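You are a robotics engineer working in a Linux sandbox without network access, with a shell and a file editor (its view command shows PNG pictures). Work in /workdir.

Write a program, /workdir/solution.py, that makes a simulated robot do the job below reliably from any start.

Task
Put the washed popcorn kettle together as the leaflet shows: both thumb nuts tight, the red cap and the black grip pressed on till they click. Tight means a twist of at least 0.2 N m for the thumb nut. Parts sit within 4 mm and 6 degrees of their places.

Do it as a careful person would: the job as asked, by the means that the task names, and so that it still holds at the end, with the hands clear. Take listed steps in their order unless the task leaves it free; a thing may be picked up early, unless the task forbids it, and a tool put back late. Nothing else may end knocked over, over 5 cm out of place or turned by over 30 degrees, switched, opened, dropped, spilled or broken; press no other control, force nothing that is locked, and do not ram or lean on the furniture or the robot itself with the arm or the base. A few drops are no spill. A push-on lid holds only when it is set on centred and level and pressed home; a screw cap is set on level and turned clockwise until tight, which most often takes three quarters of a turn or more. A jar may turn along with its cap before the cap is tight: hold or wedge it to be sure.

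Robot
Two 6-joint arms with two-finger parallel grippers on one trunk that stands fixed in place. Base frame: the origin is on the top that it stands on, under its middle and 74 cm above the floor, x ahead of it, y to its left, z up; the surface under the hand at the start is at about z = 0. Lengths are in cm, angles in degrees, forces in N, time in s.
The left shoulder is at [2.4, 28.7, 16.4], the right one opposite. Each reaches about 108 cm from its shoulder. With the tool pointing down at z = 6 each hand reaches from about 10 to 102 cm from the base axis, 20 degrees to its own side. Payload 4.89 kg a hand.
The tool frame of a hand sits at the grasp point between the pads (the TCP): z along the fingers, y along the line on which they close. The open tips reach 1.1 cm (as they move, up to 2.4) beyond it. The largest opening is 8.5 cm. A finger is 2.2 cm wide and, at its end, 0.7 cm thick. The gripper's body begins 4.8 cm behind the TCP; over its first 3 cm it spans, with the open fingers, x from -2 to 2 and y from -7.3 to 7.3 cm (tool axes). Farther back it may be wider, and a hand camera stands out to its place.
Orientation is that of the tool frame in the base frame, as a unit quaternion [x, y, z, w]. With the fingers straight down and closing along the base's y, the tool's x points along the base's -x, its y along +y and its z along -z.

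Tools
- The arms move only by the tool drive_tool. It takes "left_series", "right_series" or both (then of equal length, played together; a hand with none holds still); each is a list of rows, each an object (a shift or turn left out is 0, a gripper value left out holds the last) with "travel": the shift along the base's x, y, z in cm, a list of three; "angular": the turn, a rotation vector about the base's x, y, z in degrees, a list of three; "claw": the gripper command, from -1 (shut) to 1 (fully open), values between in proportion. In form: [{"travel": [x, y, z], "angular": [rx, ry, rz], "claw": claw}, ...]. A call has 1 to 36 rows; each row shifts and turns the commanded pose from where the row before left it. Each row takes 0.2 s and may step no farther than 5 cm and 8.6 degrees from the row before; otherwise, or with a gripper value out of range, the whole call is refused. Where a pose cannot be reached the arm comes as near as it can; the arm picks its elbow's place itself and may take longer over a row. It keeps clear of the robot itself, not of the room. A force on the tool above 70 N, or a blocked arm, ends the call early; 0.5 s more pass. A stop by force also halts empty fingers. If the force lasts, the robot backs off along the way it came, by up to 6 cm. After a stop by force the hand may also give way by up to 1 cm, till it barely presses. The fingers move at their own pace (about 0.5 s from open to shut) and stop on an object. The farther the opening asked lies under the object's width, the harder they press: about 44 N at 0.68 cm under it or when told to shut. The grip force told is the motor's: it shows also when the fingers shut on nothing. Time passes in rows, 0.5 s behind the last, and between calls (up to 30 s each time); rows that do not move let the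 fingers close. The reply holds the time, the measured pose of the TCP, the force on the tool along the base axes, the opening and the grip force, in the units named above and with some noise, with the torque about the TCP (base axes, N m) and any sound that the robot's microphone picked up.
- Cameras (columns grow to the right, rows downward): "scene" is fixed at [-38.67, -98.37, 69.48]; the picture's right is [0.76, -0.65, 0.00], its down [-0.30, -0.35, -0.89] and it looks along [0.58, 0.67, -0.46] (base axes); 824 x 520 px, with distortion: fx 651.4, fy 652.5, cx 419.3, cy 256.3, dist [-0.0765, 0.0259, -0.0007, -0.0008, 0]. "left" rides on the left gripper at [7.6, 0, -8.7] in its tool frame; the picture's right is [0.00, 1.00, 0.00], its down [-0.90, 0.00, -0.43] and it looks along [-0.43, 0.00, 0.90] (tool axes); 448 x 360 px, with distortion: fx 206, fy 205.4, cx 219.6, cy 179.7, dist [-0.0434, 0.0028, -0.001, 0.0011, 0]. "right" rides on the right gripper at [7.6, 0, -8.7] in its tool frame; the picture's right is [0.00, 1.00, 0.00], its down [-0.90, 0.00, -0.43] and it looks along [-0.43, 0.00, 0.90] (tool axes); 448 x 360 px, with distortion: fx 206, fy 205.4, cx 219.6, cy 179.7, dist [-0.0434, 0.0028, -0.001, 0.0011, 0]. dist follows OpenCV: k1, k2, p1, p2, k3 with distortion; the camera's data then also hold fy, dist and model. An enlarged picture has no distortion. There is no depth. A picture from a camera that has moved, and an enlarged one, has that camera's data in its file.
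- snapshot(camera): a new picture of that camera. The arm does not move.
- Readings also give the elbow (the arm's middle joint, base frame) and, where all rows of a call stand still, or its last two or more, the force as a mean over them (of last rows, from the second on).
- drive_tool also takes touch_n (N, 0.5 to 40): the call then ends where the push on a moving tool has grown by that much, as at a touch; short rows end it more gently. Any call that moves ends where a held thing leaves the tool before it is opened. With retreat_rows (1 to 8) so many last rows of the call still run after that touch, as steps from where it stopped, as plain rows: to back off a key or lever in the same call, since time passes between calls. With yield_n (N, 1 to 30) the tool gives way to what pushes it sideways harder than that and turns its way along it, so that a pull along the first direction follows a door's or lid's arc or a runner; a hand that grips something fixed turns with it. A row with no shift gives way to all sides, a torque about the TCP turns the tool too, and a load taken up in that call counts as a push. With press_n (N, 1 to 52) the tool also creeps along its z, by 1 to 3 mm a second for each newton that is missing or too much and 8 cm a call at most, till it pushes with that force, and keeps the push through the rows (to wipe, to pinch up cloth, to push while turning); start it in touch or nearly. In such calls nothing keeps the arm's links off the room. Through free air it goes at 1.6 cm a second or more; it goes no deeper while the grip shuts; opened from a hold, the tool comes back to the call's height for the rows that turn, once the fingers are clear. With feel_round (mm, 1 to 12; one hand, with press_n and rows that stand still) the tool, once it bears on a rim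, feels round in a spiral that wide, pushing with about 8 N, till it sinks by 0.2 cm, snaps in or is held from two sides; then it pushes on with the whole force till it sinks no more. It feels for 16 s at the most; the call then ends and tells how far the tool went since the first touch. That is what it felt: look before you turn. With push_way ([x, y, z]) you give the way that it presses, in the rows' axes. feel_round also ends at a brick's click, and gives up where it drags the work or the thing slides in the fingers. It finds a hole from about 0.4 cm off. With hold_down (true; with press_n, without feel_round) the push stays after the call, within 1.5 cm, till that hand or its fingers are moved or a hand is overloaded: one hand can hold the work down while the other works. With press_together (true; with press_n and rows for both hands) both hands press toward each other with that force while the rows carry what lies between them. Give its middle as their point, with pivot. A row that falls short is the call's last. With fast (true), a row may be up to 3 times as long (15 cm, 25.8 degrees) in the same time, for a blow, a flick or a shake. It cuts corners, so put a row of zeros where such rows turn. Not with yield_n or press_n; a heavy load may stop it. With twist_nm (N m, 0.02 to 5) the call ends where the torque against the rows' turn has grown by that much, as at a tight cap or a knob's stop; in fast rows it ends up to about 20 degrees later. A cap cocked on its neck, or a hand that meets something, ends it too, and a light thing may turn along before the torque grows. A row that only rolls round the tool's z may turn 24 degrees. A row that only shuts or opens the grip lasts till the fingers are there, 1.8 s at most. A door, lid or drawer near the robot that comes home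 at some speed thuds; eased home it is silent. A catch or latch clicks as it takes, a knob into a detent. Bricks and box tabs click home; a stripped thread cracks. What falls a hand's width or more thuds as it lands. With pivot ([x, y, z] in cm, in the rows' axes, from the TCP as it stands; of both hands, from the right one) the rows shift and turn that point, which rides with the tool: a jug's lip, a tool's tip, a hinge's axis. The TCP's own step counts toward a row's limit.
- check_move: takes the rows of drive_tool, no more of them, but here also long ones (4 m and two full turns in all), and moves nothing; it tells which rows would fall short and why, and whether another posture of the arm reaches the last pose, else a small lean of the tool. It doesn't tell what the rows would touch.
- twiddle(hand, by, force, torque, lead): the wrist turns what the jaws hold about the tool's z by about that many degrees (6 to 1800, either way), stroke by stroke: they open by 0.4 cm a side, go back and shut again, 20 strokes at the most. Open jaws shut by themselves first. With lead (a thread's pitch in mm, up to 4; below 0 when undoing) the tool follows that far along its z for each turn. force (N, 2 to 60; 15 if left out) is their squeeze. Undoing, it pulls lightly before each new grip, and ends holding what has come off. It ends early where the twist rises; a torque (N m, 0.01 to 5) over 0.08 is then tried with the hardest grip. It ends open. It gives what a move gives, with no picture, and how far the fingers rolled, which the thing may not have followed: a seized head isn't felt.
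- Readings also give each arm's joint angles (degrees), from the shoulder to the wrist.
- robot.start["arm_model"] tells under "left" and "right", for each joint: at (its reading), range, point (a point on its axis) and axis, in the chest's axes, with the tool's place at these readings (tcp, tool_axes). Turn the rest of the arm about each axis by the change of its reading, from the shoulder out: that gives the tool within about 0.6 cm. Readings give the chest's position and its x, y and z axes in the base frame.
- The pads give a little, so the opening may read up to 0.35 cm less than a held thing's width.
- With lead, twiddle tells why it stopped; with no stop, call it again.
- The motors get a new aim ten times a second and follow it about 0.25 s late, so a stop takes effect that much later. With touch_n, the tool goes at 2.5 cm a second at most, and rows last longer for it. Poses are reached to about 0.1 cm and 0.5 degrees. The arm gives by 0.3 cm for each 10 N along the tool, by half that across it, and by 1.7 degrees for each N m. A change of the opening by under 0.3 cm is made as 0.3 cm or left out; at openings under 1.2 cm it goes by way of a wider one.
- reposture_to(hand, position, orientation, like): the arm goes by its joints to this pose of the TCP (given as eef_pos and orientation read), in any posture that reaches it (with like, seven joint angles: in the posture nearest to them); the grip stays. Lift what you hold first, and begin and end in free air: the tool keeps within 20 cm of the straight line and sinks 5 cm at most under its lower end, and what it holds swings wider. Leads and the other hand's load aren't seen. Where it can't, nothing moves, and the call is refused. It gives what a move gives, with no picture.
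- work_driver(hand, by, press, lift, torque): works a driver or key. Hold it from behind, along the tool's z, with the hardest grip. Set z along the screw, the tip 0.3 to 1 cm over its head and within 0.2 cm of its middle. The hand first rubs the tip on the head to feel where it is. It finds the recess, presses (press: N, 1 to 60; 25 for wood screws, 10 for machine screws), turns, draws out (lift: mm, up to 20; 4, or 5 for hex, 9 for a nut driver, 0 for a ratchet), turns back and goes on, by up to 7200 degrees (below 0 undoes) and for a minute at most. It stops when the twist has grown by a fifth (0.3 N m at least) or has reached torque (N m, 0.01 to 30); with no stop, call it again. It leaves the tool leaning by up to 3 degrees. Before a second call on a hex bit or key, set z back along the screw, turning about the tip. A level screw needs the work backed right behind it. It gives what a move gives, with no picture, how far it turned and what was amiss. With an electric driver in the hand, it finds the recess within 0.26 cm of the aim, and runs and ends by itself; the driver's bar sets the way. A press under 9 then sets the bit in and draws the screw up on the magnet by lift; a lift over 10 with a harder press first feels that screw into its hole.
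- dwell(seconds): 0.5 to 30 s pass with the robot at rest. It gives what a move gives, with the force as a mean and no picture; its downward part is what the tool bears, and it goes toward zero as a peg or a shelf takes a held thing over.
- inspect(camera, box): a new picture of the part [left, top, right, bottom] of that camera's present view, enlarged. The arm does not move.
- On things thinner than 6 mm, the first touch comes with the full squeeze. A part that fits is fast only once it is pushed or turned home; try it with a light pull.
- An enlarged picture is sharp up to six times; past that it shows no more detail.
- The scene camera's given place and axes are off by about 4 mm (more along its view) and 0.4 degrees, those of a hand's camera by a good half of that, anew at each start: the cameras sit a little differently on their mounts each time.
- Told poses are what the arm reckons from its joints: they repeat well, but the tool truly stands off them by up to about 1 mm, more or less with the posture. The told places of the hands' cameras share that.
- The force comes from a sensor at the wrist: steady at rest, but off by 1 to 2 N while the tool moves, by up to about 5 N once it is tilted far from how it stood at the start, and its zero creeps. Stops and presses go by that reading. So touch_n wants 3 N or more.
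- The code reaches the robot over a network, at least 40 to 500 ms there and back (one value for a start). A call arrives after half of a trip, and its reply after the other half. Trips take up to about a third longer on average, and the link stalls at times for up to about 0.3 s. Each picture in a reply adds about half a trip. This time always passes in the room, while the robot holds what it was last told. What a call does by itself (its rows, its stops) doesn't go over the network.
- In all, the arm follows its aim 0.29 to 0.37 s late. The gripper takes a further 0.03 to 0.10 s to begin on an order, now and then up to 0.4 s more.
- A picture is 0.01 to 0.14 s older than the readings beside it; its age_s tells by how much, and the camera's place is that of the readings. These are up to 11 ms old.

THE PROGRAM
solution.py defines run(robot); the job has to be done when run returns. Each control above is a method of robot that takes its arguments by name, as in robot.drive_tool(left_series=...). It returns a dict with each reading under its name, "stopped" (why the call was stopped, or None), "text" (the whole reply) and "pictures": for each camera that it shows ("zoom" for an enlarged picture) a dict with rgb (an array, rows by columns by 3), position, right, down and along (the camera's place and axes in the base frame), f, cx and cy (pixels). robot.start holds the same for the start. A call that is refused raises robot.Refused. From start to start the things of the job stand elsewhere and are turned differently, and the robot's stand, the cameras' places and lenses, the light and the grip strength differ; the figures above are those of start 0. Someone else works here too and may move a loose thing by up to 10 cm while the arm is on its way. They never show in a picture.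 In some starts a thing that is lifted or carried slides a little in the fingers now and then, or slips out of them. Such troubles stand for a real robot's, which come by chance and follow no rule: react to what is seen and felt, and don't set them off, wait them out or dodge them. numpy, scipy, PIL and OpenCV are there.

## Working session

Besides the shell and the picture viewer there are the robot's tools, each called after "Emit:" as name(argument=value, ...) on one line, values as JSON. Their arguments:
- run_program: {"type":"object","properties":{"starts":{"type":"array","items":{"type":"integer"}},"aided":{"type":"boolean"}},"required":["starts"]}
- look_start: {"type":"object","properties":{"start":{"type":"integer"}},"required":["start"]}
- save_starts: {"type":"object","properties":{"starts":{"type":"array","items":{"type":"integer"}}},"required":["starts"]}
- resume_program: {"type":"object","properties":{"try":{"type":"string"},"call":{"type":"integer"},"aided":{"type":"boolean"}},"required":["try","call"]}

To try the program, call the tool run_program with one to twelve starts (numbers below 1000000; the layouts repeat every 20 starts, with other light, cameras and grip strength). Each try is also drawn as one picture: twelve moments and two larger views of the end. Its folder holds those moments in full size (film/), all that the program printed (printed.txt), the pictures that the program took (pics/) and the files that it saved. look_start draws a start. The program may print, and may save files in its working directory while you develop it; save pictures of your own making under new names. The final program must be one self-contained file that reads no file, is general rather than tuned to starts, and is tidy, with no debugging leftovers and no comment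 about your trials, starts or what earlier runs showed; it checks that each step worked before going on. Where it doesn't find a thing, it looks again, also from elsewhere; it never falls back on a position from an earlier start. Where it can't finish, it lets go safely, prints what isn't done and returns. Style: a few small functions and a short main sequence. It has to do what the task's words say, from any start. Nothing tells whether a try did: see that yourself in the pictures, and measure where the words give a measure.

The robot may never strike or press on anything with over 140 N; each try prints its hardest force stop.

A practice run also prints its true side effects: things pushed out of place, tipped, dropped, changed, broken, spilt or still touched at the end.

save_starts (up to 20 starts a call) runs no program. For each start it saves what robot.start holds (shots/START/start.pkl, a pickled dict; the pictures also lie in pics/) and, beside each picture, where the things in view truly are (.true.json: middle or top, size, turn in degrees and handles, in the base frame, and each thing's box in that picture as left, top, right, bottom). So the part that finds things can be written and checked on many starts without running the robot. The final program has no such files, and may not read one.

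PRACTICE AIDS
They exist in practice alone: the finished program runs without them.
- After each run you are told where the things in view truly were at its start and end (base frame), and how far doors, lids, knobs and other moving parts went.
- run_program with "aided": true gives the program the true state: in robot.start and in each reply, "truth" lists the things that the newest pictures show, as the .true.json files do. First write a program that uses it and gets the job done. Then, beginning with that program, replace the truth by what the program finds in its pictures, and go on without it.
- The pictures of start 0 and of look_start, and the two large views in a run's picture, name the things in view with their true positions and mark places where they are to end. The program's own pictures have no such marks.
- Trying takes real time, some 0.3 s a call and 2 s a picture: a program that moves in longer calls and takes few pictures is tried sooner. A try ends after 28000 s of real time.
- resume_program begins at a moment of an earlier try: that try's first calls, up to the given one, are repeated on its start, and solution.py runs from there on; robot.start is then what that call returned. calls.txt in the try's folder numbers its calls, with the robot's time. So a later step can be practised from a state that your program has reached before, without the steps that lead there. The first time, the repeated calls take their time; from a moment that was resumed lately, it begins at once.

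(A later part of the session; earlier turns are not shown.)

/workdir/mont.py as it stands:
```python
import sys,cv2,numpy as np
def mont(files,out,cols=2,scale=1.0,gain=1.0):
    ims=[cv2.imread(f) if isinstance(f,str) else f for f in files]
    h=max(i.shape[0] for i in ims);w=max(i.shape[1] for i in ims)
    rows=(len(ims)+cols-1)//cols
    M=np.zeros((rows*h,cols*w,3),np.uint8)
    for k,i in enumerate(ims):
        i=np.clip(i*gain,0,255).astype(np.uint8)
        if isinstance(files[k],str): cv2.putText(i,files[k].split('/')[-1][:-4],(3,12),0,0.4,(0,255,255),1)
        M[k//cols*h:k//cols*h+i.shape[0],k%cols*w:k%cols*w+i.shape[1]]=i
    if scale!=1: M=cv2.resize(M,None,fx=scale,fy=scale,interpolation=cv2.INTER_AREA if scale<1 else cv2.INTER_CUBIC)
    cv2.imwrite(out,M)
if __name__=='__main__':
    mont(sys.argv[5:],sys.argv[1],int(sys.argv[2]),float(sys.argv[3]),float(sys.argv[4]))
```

View /tmp/m169.png

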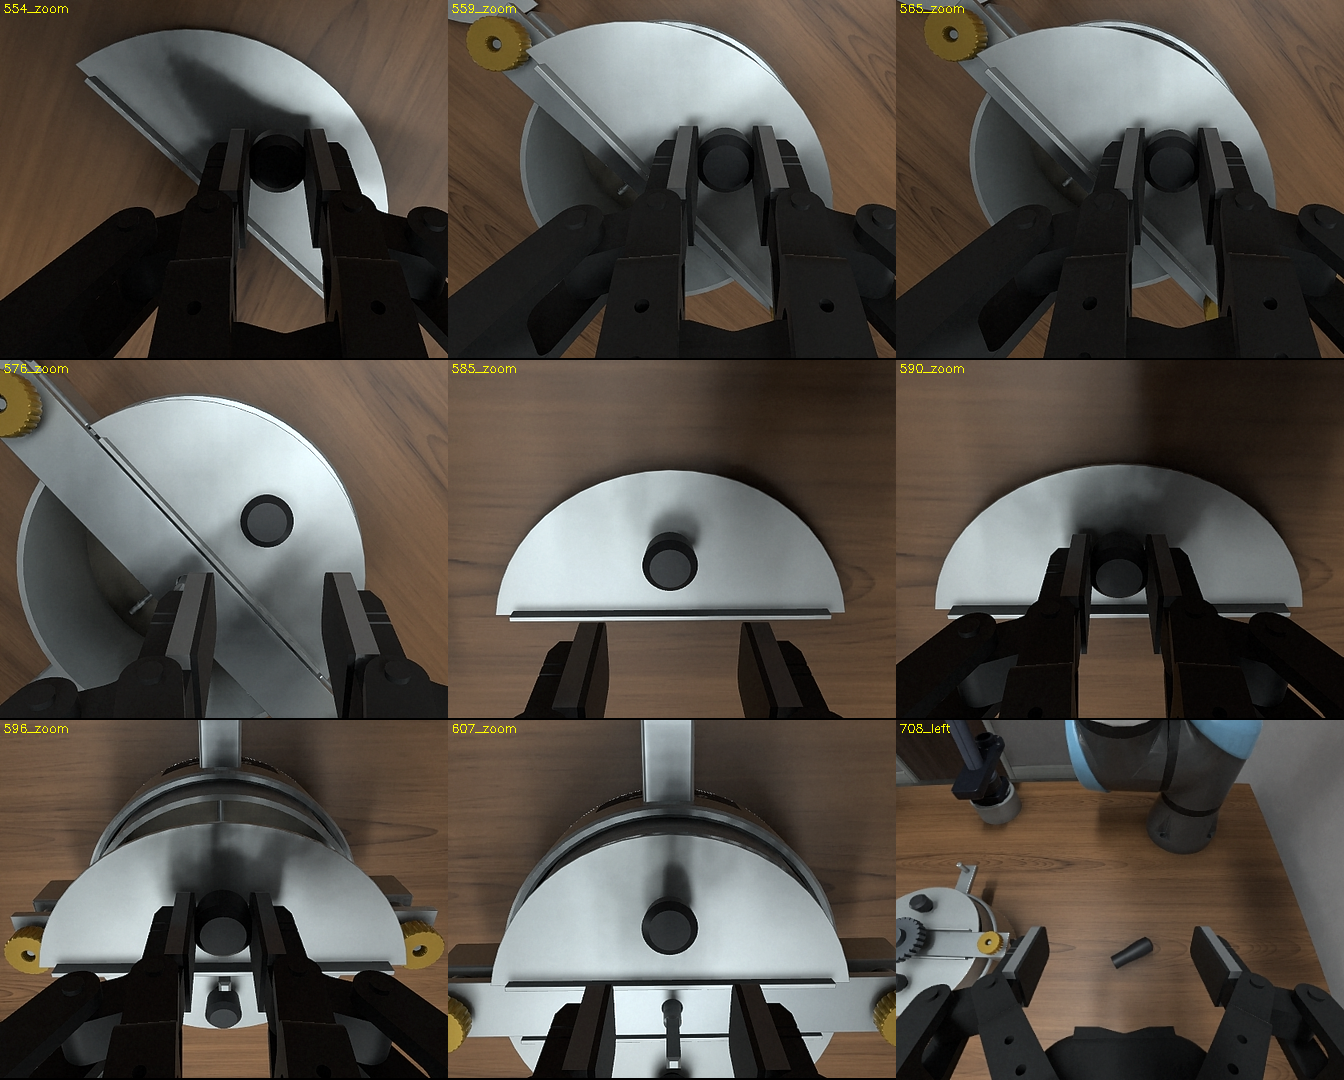

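```bash
cd /workdir && P=runs/042_start169/pics && python3 mont.py /tmp/m169b.png 4 0.8 1.1 $P/608_zoom.png $P/624_zoom.png $P/636_zoom.png $P/637_zoom.png $P/656_zoom.png $P/666_zoom.png $P/667_zoom.png $P/671_zoom.png $P/691_zoom.png $P/710_zoom.png $P/714_zoom.png $P/733_zoom.png $P/744_zoom.png $P/764_zoom.png $P/783_zoom.png $P/794_zoom.png
python3 - <<'E'
import cv2,numpy as np
P='/workdir/runs/042_start169/pics/'
a=cv2.imread(P+'708_left.png')[150:280,0:130]; a=cv2.resize(a,(720,720),interpolation=cv2.INTER_CUBIC)
b=cv2.resize(cv2.imread(P+'607_zoom.png'),None,fx=2,fy=2,interpolation=cv2.INTER_CUBIC)
b=cv2.resize(b,(896,720))
cv2.imwrite('/tmp/m169c.png',np.hstack([a,b]))
E
cat exp/log.py exp/common.py exp/r144.py; cat devr.py | head -50
```

```text
import pickle,time,traceback
np.set_printoptions(suppress=True,linewidth=200,precision=2)
def six(T): return np.concatenate([T[:3,3],Rotation.from_matrix(T[:3,:3]).as_rotvec(degrees=True)]).round(2)
TN={SHELL:'kettle shell',LEAFLET:'kettle leaflet',POT:'inner pot',STIRRER:'stirrer',SPACER:'spacer',BAR:'crossbar',NUT:'thumb nut',LID:'half lid',BUSH:'shaft bush',GEAR:'drive gear',GRIP:'handle grip',CAP:'shaft cap'}
class Spy:
    def __init__(s,robot): s.r=robot; s.start=robot.start; s.Refused=robot.Refused; s.n=0; s.t=0; s.truth=[]; s.last={}
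    def __getattr__(s,name):
        def call(**k):
            s.n+=1; r=getattr(s.r,name)(**k); s.t=r.get('t',s.t)
            if r.get('truth'): s.truth=r['truth']
            if name=='check_move':
                if 'every row' not in r['text']: say('  check_move:',r['text'][:200])
                return r
            if 'right_force' in r: s.last=r
            if r.get('heard'): say('  HEARD',r['heard'])
            if r['stopped'] and 'as much as was asked' not in r['stopped']: say('  STOPPED',name,r['stopped'][:220])
            if name=='twiddle': say('  twiddle',r.get('fingers rolled'),r.get('strokes'),r[k['hand']+'_eef_pos'],r[k['hand']+'_force'])
            if 'press_n' in k: a='left' if 'left_series' in k else 'right'; say('  press',k['press_n'],r[a+'_eef_pos'],r[a+'_force'],r[a+'_wrist_torque'])
            return r
        return call
SPY=None; RECS=[]; T0=time.time()
LOGF=open('log.txt','w',buffering=1); _print=print
def say(*a): _print('%3d %4.0f'%(SPY.n,SPY.t),*a,file=LOGF)
def print(*a): _print(*a); _print(*a,file=LOGF)
def true_of(kind,frame):
    c=middle_of(kind,frame); T=[u for u in SPY.truth if u['name']==TN.get(kind)]
    if not T: return ''
    u=min(T,key=lambda u:norm(u['centre']-c)); return 'true-c %s yaw %s tilt %s'%((u['centre']-c).round(1),u['yaw'],u['tilt'])
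def wrap_(name,after,before=None,cls=None):
    f=getattr(cls,name) if cls else globals()[name]
    def g(*a,**k):
        m=before(*a,**k) if before else None
        try: r=f(*a,**k)
        except Trouble as e: say('  !',name,type(e).__name__,e); raise
        if after: after(r,m,*a,**k)
        return r
    setattr(cls,name,g) if cls else globals().__setitem__(name,g)
def _pic(r,m,arm,around=None): r.n,r.tool,r.opening,r.wood,r.side=SPY.n,arm.tool,arm.opening,arm.wood,arm.side
wrap_('picture',_pic,cls=Arm)
def rec(tag,kind,p,frame,res,**k): RECS.append(dict(tag=tag,kind=kind.name,n=p.n,cam=p.pose,tool=p.tool,opening=p.opening,wood=p.wood,start=frame,frame=res[0],found=res[1],truth=SPY.truth,**k))
def _refine(r,m,kind,p,frame,reach,sway):
    rec('refine',kind,p,frame,r,reach=reach); d=step_between(frame,r[0])
    say('   see',p.side[0],kind.name,'%.2f'%r[1],'at',six(r[0])[:3],'yaw %.1f tilt %.0f n %d'%(yaw_of(r[0]),tilt_of(r[0]),len(Trace(p,kind.outline,r[0]).points)),'d',d[0][:2],'%.1f'%d[1][2],true_of(kind,r[0]) if r[1]>.5 else '')
wrap_('refine',_refine)
KIND={k.outline:k for k in list(TN)}
def _fit(r,m,outline,pics,frame,play,*a,**k):
    if 'camera_play' in k: say('  calib %.2f'%r[1],six(r[0]))
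    elif not a and outline in KIND:
        rec('free' if play is FREE else 'shut',KIND[outline],pics[0],frame,r); say('   free' if play is FREE else '   shut','%.2f'%r[1],'w',pics[0].opening,six(inv(frame)@r[0]))
wrap_('fit',_fit)
wrap_('calibrate',lambda r,m,arm,shell: say('  mount',arm.side,six(arm.mount),'%.4f'%np.linalg.det(arm.mount)))
wrap_('table_edge',lambda r,m,p: say('edge',r))
wrap_('travel',lambda r,m,arm,goal,*a: say('  travel',arm.side[0],goal[:3,3].round(),'lean %d'%(180-tilt_of(goal)),'%.0fs'%(SPY.t-m)) if SPY.t-m>9 else 0,lambda *a:SPY.t,cls=Arm)
wrap_('fit_on',None,lambda room,thing,f: say('=====',thing.kind.name,thing.pose[:2,3].round(1),'real %.0f'%(time.time()-T0)))
def _take(r,m,thing,o):
    r,goal=r; say('  took',r.side,'lean %d/%d'%(180-tilt_of(r.tool),180-tilt_of(inv(r.hold))),'hold',six(r.hold)[:3],'w',r.opening)
    if not goal.entries: say('  >> STAGING',goal.place[:2,3],'tilt %.0f -> %.0f'%(tilt_of(thing.pose),tilt_of(goal.place)))
wrap_('take',_take)
wrap_('has_slid',lambda r,m,arm: say('  SLID' if r else '  firm',six(inv(m)@arm.hold) if r else '','w',arm.opening),lambda arm:arm.hold)
wrap_('sink',lambda r,m,arm,h: say('    sink %.2f'%r,arm.tool[:3,3],'F',SPY.last[arm.side+'_force'],'calls',SPY.n-m),lambda *a:SPY.n)
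wrap_('thread',lambda r,m,arm,tool,e,h: say('  thread',e,'hop',r))
wrap_('lower',lambda r,m,arm,place,*a: say('  lower',r,'part-seat',(arm.tool@arm.hold-place)[:3,3]))
for n in ('screw_down','press_home','sight'): wrap_(n,lambda r,m,room,thing,n=n: say(' ',n,thing.kind.name,r) if n!='sight' or not r else 0)
wrap_('is_aslant',lambda r,m,k,p,f: say('  ASLANT',k.name) if r else 0)
for n in ('put_back','find','pinch_up'): wrap_(n,None,lambda *a,n=n: say('  >>',n))
_run=run
def run(robot):
    global SPY
    SPY=Spy(robot)
    try: _run(SPY)
    except Exception: traceback.print_exc()
    pickle.dump(RECS,open('recs.pkl','wb')); say('END real %.0f cpu %.0f'%(time.time()-T0,time.process_time()))
import pickle,json,base64,zlib,time
np.set_printoptions(suppress=True,linewidth=200,precision=2)
def six(T): return np.concatenate([T[:3,3],Rotation.from_matrix(T[:3,:3]).as_rotvec(degrees=True)]).round(2)
class Spy:
    "counts calls, keeps the truth"
    def __init__(s,robot): s.r=robot; s.start=robot.start; s.Refused=robot.Refused; s.n=0; s.truth=robot.start.get('truth',[]); s.loud=False
    def __getattr__(s,name):
        def call(**k):
            s.n+=1; r=getattr(s.r,name)(**k)
            if r.get('truth'): s.truth=r['truth']
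            if s.loud and name not in('snapshot','inspect'): print('   #%d'%s.n,name,{a:b for a,b in k.items() if 'series' not in a},'->',r['text'][:s.loud].replace('\n',' | '))
            return r
        return call
def calibrate_(a,K):
    pics=[]
    for yaw,tilt,h in [(0,0,15),(90,0,15),(-90,0,15),(180,0,15)]:
        a.travel(backed(K@pointing((0,0,2),yaw,tilt),h))
        pics+=[a.picture(apply(K,drum(6.6,2,2)))]+[a.picture(apply(K,P)+block((-1.5,)*3,(1.5,)*3,9)) for P in([0,10.4,11.5],[0,-10.4,11.5],[-13,0,8])]
    a.kettle,found=fit(shell_outline,pics,K,(.5,.5,.05,0,0,1),blurs=(.25,.12,.06,.03,.015),camera_play=[.3,.3,.3,.4,.4,.4,.5])
    a.mount=inv(Picture(pics[0].data).pose)@pics[0].pose
NAMES={'kettle shell':SHELL,'kettle leaflet':LEAFLET,'wooden rest':REST,'inner pot':POT,'stirrer':STIRRER,'spacer':SPACER,'crossbar':BAR,'thumb nut':NUT,'half lid':LID,'shaft bush':BUSH,'drive gear':GEAR,'handle grip':GRIP,'shaft cap':CAP}
def frame_of(n,c,yaw):
    x,y,z=c; f=flat(x,y,0,yaw)
    if n=='kettle shell': return flat(x+2.8,y)
    if n in('kettle leaflet','wooden rest'): return f@flat(yaw=90)
    if n=='crossbar': return f@flat(0,0,1.4,90)
    if n=='half lid': return f@flat(0,4.9,0,-90)
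    if n=='handle grip': return f@pose((3.5,0,1.08),(0,-86.4,0))
    return f
def from_layout(robot,room):
    tr=robot.start['truth']
    lay=max(LAY.values(),key=lambda l:sum(any(norm(np.subtract(t['c'],u['centre']))<.2 for t in l) for u in tr))
    for t in lay:
        n=t['name']
        if n in NAMES: room.things.append(Thing(NAMES[n],frame_of(n,t['c'],t['yaw'])))
        if n=='kettle shell': K=room.things[-1].pose; room.wall=K[1,3]+64.5
    return K
def save(room,name):
    pickle.dump(dict(scene={k:v for k,v in (SCENE or {}).items() if k!='rgb'},n=room.arms[0].robot.n,wall=room.wall,things=[(t.kind.name,t.pose,{k:v for k,v in vars(t).items() if k not in('kind','pose')}) for t in room.things],
      arms=[dict(mount=a.mount,kettle=a.kettle,aim=a.aim,hold=a.hold,lens=a.lens,lens_mount=a.lens_mount,part=room.things.index(a.part) if a.part else None) for a in room.arms]),open('state_%s.pkl'%name,'wb'))
    print('== saved',name,'at call',room.arms[0].robot.n)
def restore(robot):
    S=pickle.loads(zlib.decompress(base64.b64decode(STATE))); robot.n=S['n']
    start=dict(robot.start); start['pictures']={s:dict(S['arms'][i]['lens']) for i,s in enumerate(('right','left'))}; robot.start=start
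    globals()['SCENE']=S.get('scene'); room=Room(robot); room.wall=S['wall']; K={k.name:k for k in NAMES.values()}
    for n,p,more in S['things']: room.things.append(Thing(K[n],p)); vars(room.things[-1]).update(more)
    for a,d in zip(room.arms,S['arms']): vars(a).update(d); a.part=None if d['part'] is None else room.things[d['part']]
    return room
def shot(pic,outline,frame,name):
    im=np.clip(pic.rgb[...,::-1]*1.2*(0.7+0.3*pic.clear[...,None]),0,255).astype(np.uint8).copy()
    for t in traces_of([pic],outline,frame) if outline else []:
        wh,w=t.nearest_edges(max(1.2,.015*t.scale))
        for uv,s in zip(t.uv,w): cv2.circle(im,tuple(int(x) for x in np.round(uv*8)),6,(0,255,0) if s>.3 else (255,0,255),-1,cv2.LINE_AA,3)
    cv2.imwrite('v_%s.png'%name,im)
def scene(robot,P,name,z=5):
    p=SCENE; v=np.array([p['right'],p['down'],p['along']])@(np.array(P)-p['position'])
    u=np.clip(p['cx']+p['f']*v[0]/v[2],412/z,824-412/z); w=np.clip(p['cy']+p['f']*v[1]/v[2],260/z,520-260/z)
    cv2.imwrite('v_%s.png'%name,robot.inspect(camera='scene',box=[int(u-412/z),int(w-260/z),int(u+412/z),int(w+260/z)])['pictures']['zoom']['rgb'][...,::-1])
LAY={'0': [{'name': 'inner pot', 'c': [54.0, 12.7, 4.1], 'yaw': -177.0}, {'name': 'stirrer', 'c': [29.0, -25.0, 6.3], 'yaw': -65.0}, {'name': 'crossbar', 'c': [46.3, -32.7, 1.7], 'yaw': -91.0}, {'name': 'spacer', 'c': [34.2, -45.7, 0.8], 'yaw': 179.0}, {'name': 'half lid', 'c': [21.1, 32.3, 1.5], 'yaw': -81.0}, {'name': 'spacer', 'c': [17.4, -18.5, 0.8], 'yaw': 4.0}, {'name': 'half lid', 'c': [36.2, 25.0, 1.5], 'yaw': -83.0}, {'name': 'shaft bush', 'c': [36.5, -39.2, 0.7], 'yaw': 169.0}, {'name': 'drive gear', 'c': [35.5, 45.9, 0.8], 'yaw': 143.0}, {'name': 'thumb nut', 'c': [26.9, -37.7, 0.8], 'yaw': -99.0}, {'name': 'shaft cap',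 'c': [28.6, -46.0, 0.9], 'yaw': 119.0}, {'name': 'handle grip', 'c': [15.3, 5.6, 1.3], 'yaw': 49.0}, {'name': 'kettle leaflet', 'c': [62.4, -26.1, 13.3], 'yaw': -92.0}, {'name': 'wooden rest', 'c': [46.3, -32.7, 0.7], 'yaw': -91.0}, {'name': 'kettle shell', 'c': [32.2, -2.0, 6.2], 'yaw': -90.0}, {'name': 'thumb nut', 'c': [9.9, -32.0, 0.8], 'yaw': -21.0}], '1': [{'name': 'inner pot', 'c': [54.5, 17.1, 4.1], 'yaw': -172.0}, {'name': 'stirrer', 'c': [29.0, -30.0, 6.3], 'yaw': -65.0}, {'name': 'crossbar', 'c': [46.2, -32.3, 1.7], 'yaw': -111.0}, {'name': 'spacer', 'c': [10.9, -18.2, 0.8], 'yaw': 79.0}, {'name': 'half lid', 'c': [4.4, 16.9, 1.5], 'yaw': 112.0}, {'name': 'spacer', 'c': [14.5, -22.3, 0.8], 'yaw': 140.0}, {'name': 'half lid', 'c': [21.2, 15.7, 1.5], 'yaw': -49.0}, {'name': 'shaft bush', 'c': [38.5, -47.0, 0.7], 'yaw': -174.0}, {'name': 'drive gear', 'c': [40.3, 43.0, 0.8], 'yaw': 79.0}, {'name': 'thumb nut', 'c': [45.7, -54.6, 0.8], 'yaw': -97.0}, {'name': 'thumb nut', 'c': [4.4, -30.3, 0.8], 'yaw': 173.0}, {'name': 'shaft cap', 'c': [20.2, -44.7, 0.9], 'yaw': -143.0}, {'name': 'handle grip', 'c': [25.5, 36.6, 1.3], 'yaw': -111.0}, {'name': 'kettle leaflet', 'c': [63.9, -34.0, 13.3], 'yaw': -90.0}, {'name': 'wooden rest', 'c': [46.2, -32.3, 0.7], 'yaw': -111.0}, {'name': 'kettle shell', 'c': [32.2, -7.0, 6.2], 'yaw': -90.0}], '2': [{'name': 'inner pot', 'c': [53.8, 26.6, 4.1], 'yaw': 84.0}, {'name': 'stirrer', 'c': [24.5, -26.9, 6.3], 'yaw': -11.0}, {'name': 'crossbar', 'c': [44.9, -22.3, 1.7], 'yaw': -85.0}, {'name': 'spacer', 'c': [4.2, -26.2, 0.8], 'yaw': 118.0}, {'name': 'half lid', 'c': [33.6, 24.7, 1.5], 'yaw': 99.0}, {'name': 'spacer', 'c': [37.3, -26.2, 0.8], 'yaw': -18.0}, {'name': 'half lid', 'c': [43.1, 43.2, 1.5], 'yaw': 164.0}, {'name': 'shaft bush',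 'c': [22.7, -46.8, 0.7], 'yaw': 66.0}, {'name': 'thumb nut', 'c': [28.3, -40.5, 0.8], 'yaw': -166.0}, {'name': 'thumb nut', 'c': [33.2, -11.9, 0.8], 'yaw': -82.0}, {'name': 'shaft cap', 'c': [33.8, -42.3, 0.9], 'yaw': 128.0}, {'name': 'handle grip', 'c': [11.0, 12.7, 1.3], 'yaw': 116.0}, {'name': 'kettle leaflet', 'c': [63.3, -30.0, 13.3], 'yaw': -92.0}, {'name': 'wooden rest', 'c': [44.9, -22.3, 0.7], 'yaw': -85.0}, {'name': 'pod stand leaflet', 'c': [88.6, 32.0, 13.3], 'yaw': 90.0}, {'name': 'kettle shell', 'c': [32.2, 3.0, 6.2], 'yaw': -90.0}, {'name': 'drive gear', 'c': [22.6, 48.4, 0.8], 'yaw': 87.0}], '3': [{'name': 'inner pot', 'c': [57.3, 24.3, 4.1], 'yaw': 98.0}, {'name': 'stirrer', 'c': [23.9, -18.9, 6.3], 'yaw': 85.0}, {'name': 'crossbar', 'c': [43.1, -25.6, 1.7], 'yaw': -88.0}, {'name': 'spacer', 'c': [24.4, -42.7, 0.8], 'yaw': -16.0}, {'name': 'half lid', 'c': [20.9, 29.9, 1.5], 'yaw': -162.0}, {'name': 'half lid', 'c': [41.2, 30.4, 1.5], 'yaw': 95.0}, {'name': 'shaft bush', 'c': [13.9, -28.0, 0.7], 'yaw': -172.0}, {'name': 'drive gear', 'c': [19.4, 40.6, 0.8], 'yaw': -165.0}, {'name': 'thumb nut', 'c': [35.7, -22.0, 0.8], 'yaw': 146.0}, {'name': 'thumb nut', 'c': [28.6, -41.4, 0.8], 'yaw': -169.0}, {'name': 'shaft cap', 'c': [33.0, -36.4, 0.9], 'yaw': -129.0}, {'name': 'handle grip', 'c': [36.6, 45.7, 1.3], 'yaw': -61.0}, {'name': 'kettle leaflet', 'c': [62.5, -26.8, 13.3], 'yaw': -95.0}, {'name': 'wooden rest', 'c': [43.1, -25.6, 0.7], 'yaw': -88.0}, {'name': 'kettle shell', 'c': [32.2, 3.0, 6.2], 'yaw': -90.0}, {'name': 'pod stand leaflet', 'c': [88.6, 32.0, 13.3], 'yaw': 90.0}, {'name': 'spacer', 'c': [8.9, -8.9, 0.8], 'yaw': -145.0}], '4': [{'name': 'inner pot', 'c': [54.1, 20.8, 4.1], 'yaw': 141.0}, {'name': 'stirrer', 'c': [21.6, -35.1, 6.3], 'yaw':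 9.0}, {'name': 'crossbar', 'c': [48.5, -36.2, 1.7], 'yaw': -95.0}, {'name': 'spacer', 'c': [17.6, -4.4, 0.8], 'yaw': 107.0}, {'name': 'half lid', 'c': [11.3, 22.7, 1.5], 'yaw': 65.0}, {'name': 'spacer', 'c': [33.9, -25.4, 0.8], 'yaw': 61.0}, {'name': 'half lid', 'c': [35.1, 22.4, 1.5], 'yaw': -73.0}, {'name': 'shaft bush', 'c': [30.1, -61.6, 0.7], 'yaw': -117.0}, {'name': 'drive gear', 'c': [38.3, 37.1, 0.8], 'yaw': 131.0}, {'name': 'thumb nut', 'c': [5.2, -8.8, 0.8], 'yaw': 55.0}, {'name': 'thumb nut', 'c': [27.7, -47.4, 0.8], 'yaw': 71.0}, {'name': 'shaft cap', 'c': [33.4, -38.9, 0.9], 'yaw': 30.0}, {'name': 'handle grip', 'c': [23.7, 17.1, 1.3], 'yaw': 20.0}, {'name': 'kettle leaflet', 'c': [63.9, -34.0, 13.3], 'yaw': -90.0}, {'name': 'wooden rest', 'c': [48.5, -36.2, 0.7], 'yaw': -95.0}, {'name': 'ristretto pod carton', 'c': [85.5, -51.0, 5.0], 'yaw': 93.0}, {'name': 'kettle shell', 'c': [32.2, -7.0, 6.2], 'yaw': -90.0}], '5': [{'name': 'inner pot', 'c': [55.8, 8.1, 4.1], 'yaw': -80.0}, {'name': 'stirrer', 'c': [22.0, -41.2, 6.3], 'yaw': 166.0}, {'name': 'crossbar', 'c': [40.3, -29.9, 1.7], 'yaw': -90.0}, {'name': 'spacer', 'c': [45.7, -46.4, 0.8], 'yaw': -165.0}, {'name': 'half lid', 'c': [7.3, 27.2, 1.5], 'yaw': -155.0}, {'name': 'spacer', 'c': [20.7, -27.3, 0.8], 'yaw': 98.0}, {'name': 'half lid', 'c': [27.3, 20.8, 1.5], 'yaw': -79.0}, {'name': 'shaft bush', 'c': [31.9, -56.7, 0.7], 'yaw': 76.0}, {'name': 'drive gear', 'c': [40.0, 31.9, 0.8], 'yaw': 169.0}, {'name': 'thumb nut', 'c': [20.0, -58.3, 0.8], 'yaw': -86.0}, {'name': 'thumb nut', 'c'< truncated 7802 characters >'yaw': 61.0}, {'name': 'kettle shell', 'c': [32.2, 3.0, 6.2], 'yaw': -90.0}, {'name': 'kettle leaflet', 'c': [63.2, -24.4, 13.3], 'yaw': -92.0}, {'name': 'pod stand leaflet', 'c': [88.6, 32.0, 13.3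], 'yaw': 90.0}, {'name': 'wooden rest', 'c': [44.8, -22.7, 0.7], 'yaw': -85.0}], '13': [{'name': 'inner pot', 'c': [62.8, 13.2, 4.1], 'yaw': 111.0}, {'name': 'stirrer', 'c': [29.2, -31.1, 6.3], 'yaw': -75.0}, {'name': 'crossbar', 'c': [45.5, -34.0, 1.7], 'yaw': -90.0}, {'name': 'spacer', 'c': [37.9, -57.7, 0.8], 'yaw': -49.0}, {'name': 'half lid', 'c': [10.0, 17.2, 1.5], 'yaw': 79.0}, {'name': 'spacer', 'c': [27.5, -43.7, 0.8], 'yaw': -39.0}, {'name': 'half lid', 'c': [34.8, 16.9, 1.5], 'yaw': -57.0}, {'name': 'shaft bush', 'c': [14.0, -48.5, 0.7], 'yaw': 65.0}, {'name': 'drive gear', 'c': [41.7, 32.0, 0.8], 'yaw': 136.0}, {'name': 'thumb nut', 'c': [12.3, -16.1, 0.8], 'yaw': -18.0}, {'name': 'thumb nut', 'c': [45.2, -54.5, 0.8], 'yaw': 155.0}, {'name': 'shaft cap', 'c': [21.4, -49.5, 0.9], 'yaw': -13.0}, {'name': 'handle grip', 'c': [20.3, 23.3, 1.3], 'yaw': -6.0}, {'name': 'kettle shell', 'c': [32.2, -7.0, 6.2], 'yaw': -90.0}, {'name': 'pod stand leaflet', 'c': [88.6, 22.0, 13.3], 'yaw': 90.0}, {'name': 'kettle leaflet', 'c': [62.1, -29.3, 13.3], 'yaw': -95.0}, {'name': 'wooden rest', 'c': [45.5, -34.0, 0.7], 'yaw': -90.0}], '14': [{'name': 'inner pot', 'c': [49.9, 8.7, 4.1], 'yaw': -83.0}, {'name': 'stirrer', 'c': [26.2, -31.2, 6.3], 'yaw': 87.0}, {'name': 'crossbar', 'c': [43.4, -32.9, 1.7], 'yaw': -89.0}, {'name': 'half lid', 'c': [10.3, 26.6, 1.5], 'yaw': -102.0}, {'name': 'spacer', 'c': [26.5, -53.3, 0.8], 'yaw': 118.0}, {'name': 'half lid', 'c': [23.5, 20.4, 1.5], 'yaw': -80.0}, {'name': 'shaft bush', 'c': [25.5, -44.9, 0.7], 'yaw': 0.0}, {'name': 'drive gear', 'c': [31.6, 36.1, 0.8], 'yaw': 98.0}, {'name': 'thumb nut', 'c': [32.6, -47.4, 0.8], 'yaw': 146.0}, {'name': 'thumb nut', 'c': [9.0, -14.5, 0.8], 'yaw': -143.0}, {'name': 'shaft cap', 'c': [31.2, -42.8, 0.9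], 'yaw': 79.0}, {'name': 'handle grip', 'c': [48.2, 29.1, 1.3], 'yaw': 7.0}, {'name': 'pod stand leaflet', 'c': [83.6, 22.0, 13.3], 'yaw': 90.0}, {'name': 'spacer', 'c': [14.8, -27.7, 0.8], 'yaw': -39.0}, {'name': 'kettle leaflet', 'c': [59.1, -39.8, 13.3], 'yaw': -92.0}, {'name': 'wooden rest', 'c': [43.4, -32.9, 0.7], 'yaw': -89.0}, {'name': 'kettle shell', 'c': [27.2, -7.0, 6.2], 'yaw': -90.0}, {'name': 'decaf pod carton', 'c': [80.5, -29.0, 5.0], 'yaw': 95.0}, {'name': 'lungo pod carton', 'c': [80.5, -40.0, 5.0], 'yaw': 88.0}], '15': [{'name': 'inner pot', 'c': [51.5, 27.2, 4.1], 'yaw': -155.0}, {'name': 'stirrer', 'c': [30.6, -25.8, 6.3], 'yaw': -85.0}, {'name': 'crossbar', 'c': [47.0, -24.3, 1.7], 'yaw': -85.0}, {'name': 'spacer', 'c': [36.7, -47.6, 0.8], 'yaw': 105.0}, {'name': 'half lid', 'c': [24.0, 32.4, 1.5], 'yaw': 100.0}, {'name': 'half lid', 'c': [10.2, 22.5, 1.5], 'yaw': -109.0}, {'name': 'shaft bush', 'c': [40.5, -36.8, 0.7], 'yaw': -31.0}, {'name': 'drive gear', 'c': [44.7, 43.6, 0.8], 'yaw': 93.0}, {'name': 'thumb nut', 'c': [15.2, -33.5, 0.8], 'yaw': -155.0}, {'name': 'thumb nut', 'c': [33.9, -38.3, 0.8], 'yaw': 34.0}, {'name': 'handle grip', 'c': [27.6, 54.3, 1.3], 'yaw': -104.0}, {'name': 'kettle leaflet', 'c': [63.8, -26.7, 13.3], 'yaw': -90.0}, {'name': 'wooden rest', 'c': [47.0, -24.3, 0.7], 'yaw': -85.0}, {'name': 'kettle shell', 'c': [32.2, 3.0, 6.2], 'yaw': -90.0}, {'name': 'decaf pod carton', 'c': [85.5, -19.0, 5.0], 'yaw': 95.0}, {'name': 'pod stand leaflet', 'c': [88.6, 32.0, 13.3], 'yaw': 90.0}, {'name': 'spacer', 'c': [8.1, -6.5, 0.8], 'yaw': 89.0}, {'name': 'shaft cap', 'c': [5.8, -19.1, 0.9], 'yaw': 171.0}], '16': [{'name': 'inner pot', 'c': [50.9, 29.6, 4.1], 'yaw': -98.0}, {'name': 'stirrer', 'c': [31.1, -22.8, 6.3], 'yaw': 64.0}, {'name':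 'crossbar', 'c': [45.5, -24.0, 1.7], 'yaw': -90.0}, {'name': 'spacer', 'c': [6.9, -22.7, 0.8], 'yaw': -30.0}, {'name': 'half lid', 'c': [9.4, 15.3, 1.5], 'yaw': 35.0}, {'name': 'spacer', 'c': [42.6, -39.6, 0.8], 'yaw': 40.0}, {'name': 'half lid', 'c': [32.3, 26.3, 1.5], 'yaw': -84.0}, {'name': 'shaft bush', 'c': [36.4, -41.4, 0.7], 'yaw': 170.0}, {'name': 'drive gear', 'c': [22.7, 44.7, 0.8], 'yaw': -16.0}, {'name': 'thumb nut', 'c': [50.6, -42.3, 0.8], 'yaw': 136.0}, {'name': 'thumb nut', 'c': [49.7, -49.5, 0.8], 'yaw': 130.0}, {'name': 'shaft cap', 'c': [10.4, -14.5, 0.9], 'yaw': 4.0}, {'name': 'kettle leaflet', 'c': [64.2, -25.0, 13.3], 'yaw': -88.0}, {'name': 'pod stand leaflet', 'c': [88.6, 32.0, 13.3], 'yaw': 90.0}, {'name': 'wooden rest', 'c': [45.5, -24.0, 0.7], 'yaw': -90.0}, {'name': 'kettle shell', 'c': [32.2, 3.0, 6.2], 'yaw': -90.0}, {'name': 'handle grip', 'c': [32.3, 40.7, 1.3], 'yaw': 165.0}], '17': [{'name': 'inner pot', 'c': [47.6, 31.3, 4.1], 'yaw': -13.0}, {'name': 'stirrer', 'c': [26.1, -20.1, 6.3], 'yaw': -33.0}, {'name': 'crossbar', 'c': [45.5, -24.0, 1.7], 'yaw': -90.0}, {'name': 'spacer', 'c': [38.8, -25.7, 0.8], 'yaw': -179.0}, {'name': 'half lid', 'c': [8.3, 17.5, 1.5], 'yaw': 159.0}, {'name': 'spacer', 'c': [37.4, -40.3, 0.8], 'yaw': -51.0}, {'name': 'half lid', 'c': [30.4, 28.1, 1.5], 'yaw': -69.0}, {'name': 'shaft bush', 'c': [8.1, -0.1, 0.7], 'yaw': 141.0}, {'name': 'drive gear', 'c': [18.7, 41.7, 0.8], 'yaw': 81.0}, {'name': 'thumb nut', 'c': [27.4, -38.2, 0.8], 'yaw': -137.0}, {'name': 'shaft cap', 'c': [32.9, -39.4, 0.9], 'yaw': -31.0}, {'name': 'handle grip', 'c': [37.2, 52.1, 1.3], 'yaw': -86.0}, {'name': 'wooden rest', 'c': [45.5, -24.0, 0.7], 'yaw': -90.0}, {'name': 'kettle leaflet', 'c': [63.9, -24.0, 13.3], 'yaw': -90.0}, {'name':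 'thumb nut', 'c': [4.0, -31.1, 0.8], 'yaw': -85.0}, {'name': 'kettle shell', 'c': [32.2, 3.0, 6.2], 'yaw': -90.0}], '18': [{'name': 'inner pot', 'c': [48.9, 24.6, 4.1], 'yaw': -2.0}, {'name': 'stirrer', 'c': [24.1, -23.3, 6.3], 'yaw': 81.0}, {'name': 'crossbar', 'c': [46.9, -25.1, 1.7], 'yaw': -83.0}, {'name': 'spacer', 'c': [37.5, -21.6, 0.8], 'yaw': -114.0}, {'name': 'half lid', 'c': [14.9, 23.4, 1.5], 'yaw': -175.0}, {'name': 'spacer', 'c': [38.8, -15.8, 0.8], 'yaw': 163.0}, {'name': 'half lid', 'c': [30.3, 26.3, 1.5], 'yaw': -105.0}, {'name': 'shaft bush', 'c': [37.2, -41.1, 0.7], 'yaw': -92.0}, {'name': 'drive gear', 'c': [18.7, 45.2, 0.8], 'yaw': -45.0}, {'name': 'thumb nut', 'c': [38.4, -45.7, 0.8], 'yaw': -12.0}, {'name': 'thumb nut', 'c': [25.9, -36.9, 0.8], 'yaw': 147.0}, {'name': 'handle grip', 'c': [47.0, 50.3, 1.3], 'yaw': -72.0}, {'name': 'kettle leaflet', 'c': [63.0, -25.4, 13.3], 'yaw': -89.0}, {'name': 'wooden rest', 'c': [46.9, -25.1, 0.7], 'yaw': -83.0}, {'name': 'kettle shell', 'c': [32.2, 3.0, 6.2], 'yaw': -90.0}, {'name': 'pod stand leaflet', 'c': [88.6, 32.0, 13.3], 'yaw': 90.0}, {'name': 'shaft cap', 'c': [6.4, -30.3, 0.9], 'yaw': -63.0}], '19': [{'name': 'inner pot', 'c': [58.2, 18.6, 4.1], 'yaw': 31.0}, {'name': 'stirrer', 'c': [26.3, -26.2, 6.3], 'yaw': -95.0}, {'name': 'crossbar', 'c': [46.1, -30.4, 1.7], 'yaw': -91.0}, {'name': 'spacer', 'c': [10.3, -20.7, 0.8], 'yaw': 175.0}, {'name': 'half lid', 'c': [19.6, 20.2, 1.5], 'yaw': 94.0}, {'name': 'spacer', 'c': [15.1, -7.5, 0.8], 'yaw': 76.0}, {'name': 'half lid', 'c': [36.8, 22.9, 1.5], 'yaw': -90.0}, {'name': 'shaft bush', 'c': [25.6, -41.8, 0.7], 'yaw': -40.0}, {'name': 'thumb nut', 'c': [31.6, -40.5, 0.8], 'yaw': -121.0}, {'name': 'thumb nut', 'c': [42.0, -45.5, 0.8], 'yaw': -107.0}, {'name':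 'shaft cap', 'c': [21.2, -41.2, 0.9], 'yaw': 58.0}, {'name': 'handle grip', 'c': [37.1, 38.9, 1.3], 'yaw': -88.0}, {'name': 'kettle leaflet', 'c': [63.6, -34.2, 13.3], 'yaw': -90.0}, {'name': 'wooden rest', 'c': [46.1, -30.4, 0.7], 'yaw': -91.0}, {'name': 'kettle shell', 'c': [32.2, -2.0, 6.2], 'yaw': -90.0}, {'name': 'pod stand leaflet', 'c': [88.6, 27.0, 13.3], 'yaw': 90.0}, {'name': 'drive gear', 'c': [19.1, 44.6, 0.8], 'yaw': 139.0}]}
PARK={'right':pointing((38,-62,46),0),'left':pointing((42,36,46),-20)}
def st(a,tag): print('  ',tag,six(a.tool)[:3],'w',a.opening,'g',a.reply[a.side+'_grip_force'],'F',a.force,'T',a.torque,'stop:',(a.reply['stopped'] or '')[:90])
def choose_(room,t,place,rise,upright=False,side=None):
    for a,g in grasp_options(room,t):
        if upright and g[2,2]>-.999 or side and a.side!=side: continue
        if placings(a,t.kind,inv(g),place(a),rise,[t])[1][0]<.8: return a,g
    raise Trouble('no grasp')
def take_(room,t,place,rise,tag,upright=False,side=None):
    a,g=choose_(room,t,place,rise,upright,side); k=t.kind
    for o in room.arms:
        if o is not a and apart(o.tool,PARK[o.side])>1: o.travel(PARK[o.side])
    a.jaws(open_for(k)); a.travel(backed(t.pose@g,7),then=t.pose@g)
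    p0=t.pose; f=look_closely(a,t); print(tag,a.side,'tilt',round(180-tilt_of(t.pose@g)),'found',round(f,2),six(inv(p0)@t.pose))
    if f<.4:
        a.picture(); n=[n for n in NAMES if NAMES[n] is k][0]; u=min([u for u in a.robot.truth if u['name']==n],key=lambda u:norm(u['centre'][:2]-t.pose[:2,3])); t.pose=frame_of(n,u['centre'],u['yaw']); print('MOVED',u)
        return take_(room,t,place,rise,tag,upright,side)
    a.move(backed(t.pose@g,7)); a.move(t.pose@g,touch_n=8); st(a,'down'); a.settle(t.pose@g)
    a.jaws(0); st(a,'shut')
    p=a.picture(margin_round(t,.3)); p1,f=fit(k.outline,[p],t.pose,(.2,.2,0,0,0,3)); shot(p,k.outline,p1,tag+'_a'); print('   gripped',round(f,2),six(inv(t.pose)@p1))
    a.part,a.hold=t,inv(a.tool)@p1; a.move(backed(a.aim,5),pace=1.5); st(a,'lifted'); held_(a,tag+'_b')
    return a
def held_(a,tag):
    t=a.part; t.pose=a.tool@a.hold; p=a.picture(margin_round(t,.3)); p1,f=fit(t.kind.outline,[p],t.pose,(.2,.2,.2,2,2,3)); shot(p,t.kind.outline,p1,tag)
    print('   held',round(f,2),six(inv(t.pose)@p1),'hold',six(a.hold)); return p1
def bring_(a,place,rise,tag):
    t=a.part; P=placings(a,t.kind,a.hold,place,rise,[t])[0][0]; T=P@inv(a.hold)
    a.travel(raised(T,rise+2)); a.settle(raised(T,rise)); held_(a,tag+'_c'); st(a,'above'); return T
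def lower_(a,T,beyond=.5,touch=5):
    a.move(raised(T,-beyond),pace=.3,touch_n=touch); st(a,'lowered'); print('   off by',a.tool[:3,3]-T[:3,3],a.reply['text'][:0])
def release_(a,rise=6):
    t=a.part; t.pose=a.tool@a.hold; a.jaws(t.kind.width+1); a.part=None; a.move(backed(a.aim,rise),pace=1.5)
def truth_(a,*names):
    a.robot.snapshot(camera='scene'); T=list(a.robot.truth); a.picture(); T+=[u for u in a.robot.truth if u not in T]
    for u in T:
        if u['name'] in names: print('   TRUTH',u['name'],u['centre'],u['yaw'],u['tilt'],u['foot_top_z'])
def of(room,k): return [t for t in room.things if t.kind is k]
def shaft_(a,t,tag):
    pics=[]; c=flat(*t.pose[:2,3],2.5); tip=apply(c,(0,0,12.2))
    opts=np.array([backed(pointing(tip,y,20),4) for y in range(0,360,30)]); cost=a.crowding(opts,a.opening,a.room.obstacles())+awkwardness(a,opts)
    a.travel(opts[cost.argmin()]); pics.append(a.picture(tip+block((-1,)*3,(1,)*3,9)))
    t.pose,f=max([fit(shaft_outline,pics,slide(shaft_outline,pics,c@flat(yaw=y),spread(.6,.04)),(.1,.1,0,0,0,8),blurs=(.03,.015)) for y in range(0,90,15)],key=lambda r:r[1])
    shot(pics[0],shaft_outline,t.pose,tag); print('   shaft',round(f,2),six(inv(a.kettle)@t.pose))
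SPIRAL=sorted([np.array([.12*(i+j/2),.104*j,0]) for i in range(-4,5) for j in range(-4,5)],key=norm)[:19]
def thread_(a,T,entry):
    for d in SPIRAL:
        E=raised(shifted(T,d),entry); a.settle(raised(E,.3)); a.move(raised(E,-.7),pace=.2,touch_n=4); st(a,'hop %s %.2f'%(d[:2],a.tool[2,3]-E[2,3]))
        if a.tool[2,3]<E[2,3]-.3: return shifted(T,d)
        a.move(raised(a.aim,.3))
    raise Trouble('no entry')
def seat_(a,T,touch=6):
    for _ in range(6):
        z=a.tool[2,3]; a.move(raised(a.aim,T[2,3]-.3-a.aim[2,3]),pace=.3,touch_n=touch); st(a,'seat %.2f'%(a.tool[2,3]-T[2,3]))
        if a.tool[2,3]<T[2,3]+.08 or z-a.tool[2,3]<.03: break
def screw_(a,T):
    for i in range(5):
        r=a.read(a.robot.twiddle(hand=a.side,by=1800,force=15,torque=.3,lead=1.0)); st(a,'twiddled %.2f'%(a.tool[2,3]-T[2,3])); print('    ',{k:v for k,v in r.items() if k[:4] not in('left','righ','ches','text','trut')})
        if r['stopped'] or a.tool[2,3]-T[2,3]<.05: break
    a.aim=a.tool; a.part.pose=a.tool@a.hold; a.part=None; a.move(backed(a.tool,6)); truth_(a,'thumb nut')
def _run(robot):
    robot.start=dict(robot.start,pictures={a:robot.snapshot(camera=a)['pictures'][a] for a in ('left','right')})
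    room=Room(robot); (shell,leaflet,bar),steps=steps_for(room); room.wall=56.5
    r,l=room.arms
    l.mount=lens_change(np.array([0.12,-0.24,0.19,-0.12,0.03,0,-0.24])); r.mount=lens_change(np.array([-0.03,-0.09,-0.12,-0.03,0.24,-0.01,-0.33]))
    shell.pose=K=flat(34.93,-7.07); leaflet.pose=flat(63.86,-34.31,0,-.4)
    room.things.append(Thing(REST,flat(48.43,-36.2,0,-5.5)))
    P=[flat(z=2.2),flat(z=2.5),flat(0,10.4,9),flat(0,-10.4,9),flat(z=10.6),flat(0,10.4,11.1),flat(0,-10.4,11.1),flat(z=9.7),flat(z=9.7,yaw=180),flat(z=11.1),flat(z=12.5),flat(-13,0,6.9)]
    for (t,_,_),p in zip(steps,P): t.pose=t.home=K@p
    cap,find_seat,action=steps[-1]; cap.home=r.tool
    r.jaws(8); r.travel(pointing((36,-36,10),0,0)); r.picture(widened(room.things[-1].pose,REST.cloud,0))
    try:
        recover(room); fit_on(room,cap,find_seat); fasten(room,cap,action)
    except Trouble as e: print('Stopped',e)
    stand_clear(room)
"dev: recorded fits of a run"
exec(open('/workdir/devs.py').read())
KINDS={k.name:k for k in list(globals().values()) if isinstance(k,Kind)}
def recs(run):
    run='/workdir/runs/'+run
    calls=[int(l.split()[0]) for l in open(run+'/calls.txt') if l.split()[0].isdigit() and l.split()[-1] in('snapshot','inspect')]
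    files=sorted([f for f in glob.glob(run+'/pics/*.png') if '/000_' not in f],key=lambda f:int(f.split('/')[-1].split('_')[0]))
    M=dict(zip(calls[-len(files):],files)); R=pickle.load(open(run+'/recs.pkl','rb'))
    off=0 if R[0]['n'] in M else min(M)-R[0]['n']
    for r in R: r['file']=M[r['n']+off][:-4]; r['run']=run.split('/')[-1]
    return R
def pic(r):
    p=Picture(load(r['file']),r['cam'],r['wood'])
    for b in finger_blocks(r['opening']): p.hide(apply(r['tool'],b))
    return p
def overlay(p,outline,frame,text='',gain=None,s=1):
    im=p.data['rgb'].astype(np.float32); im=(255*np.clip(im/(gain or max(np.percentile(im,99),40)),0,1)**.7).astype(np.uint8); im=cv2.resize(im,None,fx=s,fy=s).copy()
    if frame is not None:
        t=Trace(p,outline,frame)
        if len(t.points):
            w,sure=t.nearest_edges(max(.015*t.scale,1.2))
            for uv,k in zip(t.uv,sure): cv2.circle(im,tuple(np.round((uv+.5)*s-.5).astype(int)),1,(0,255,0) if k>.3 else (255,0,0),-1)
    cv2.putText(im,text,(3,14),0,.45,(255,255,0)); return im
def sheet(ims,cols=4,out='/tmp/m.png'):
    ims=ims+[np.zeros_like(ims[0])]*(-len(ims)%cols)
    cv2.imwrite(out,np.vstack([np.hstack(ims[i:i+cols]) for i in range(0,len(ims),cols)])[...,::-1])
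def show(rs,cols=4): sheet([overlay(pic(r),KINDS[r['kind']].outline,r['frame'],'%s %d %s %.2f'%(r['run'],r['n'],r['tag'],r['found'])) for r in rs],cols)
```

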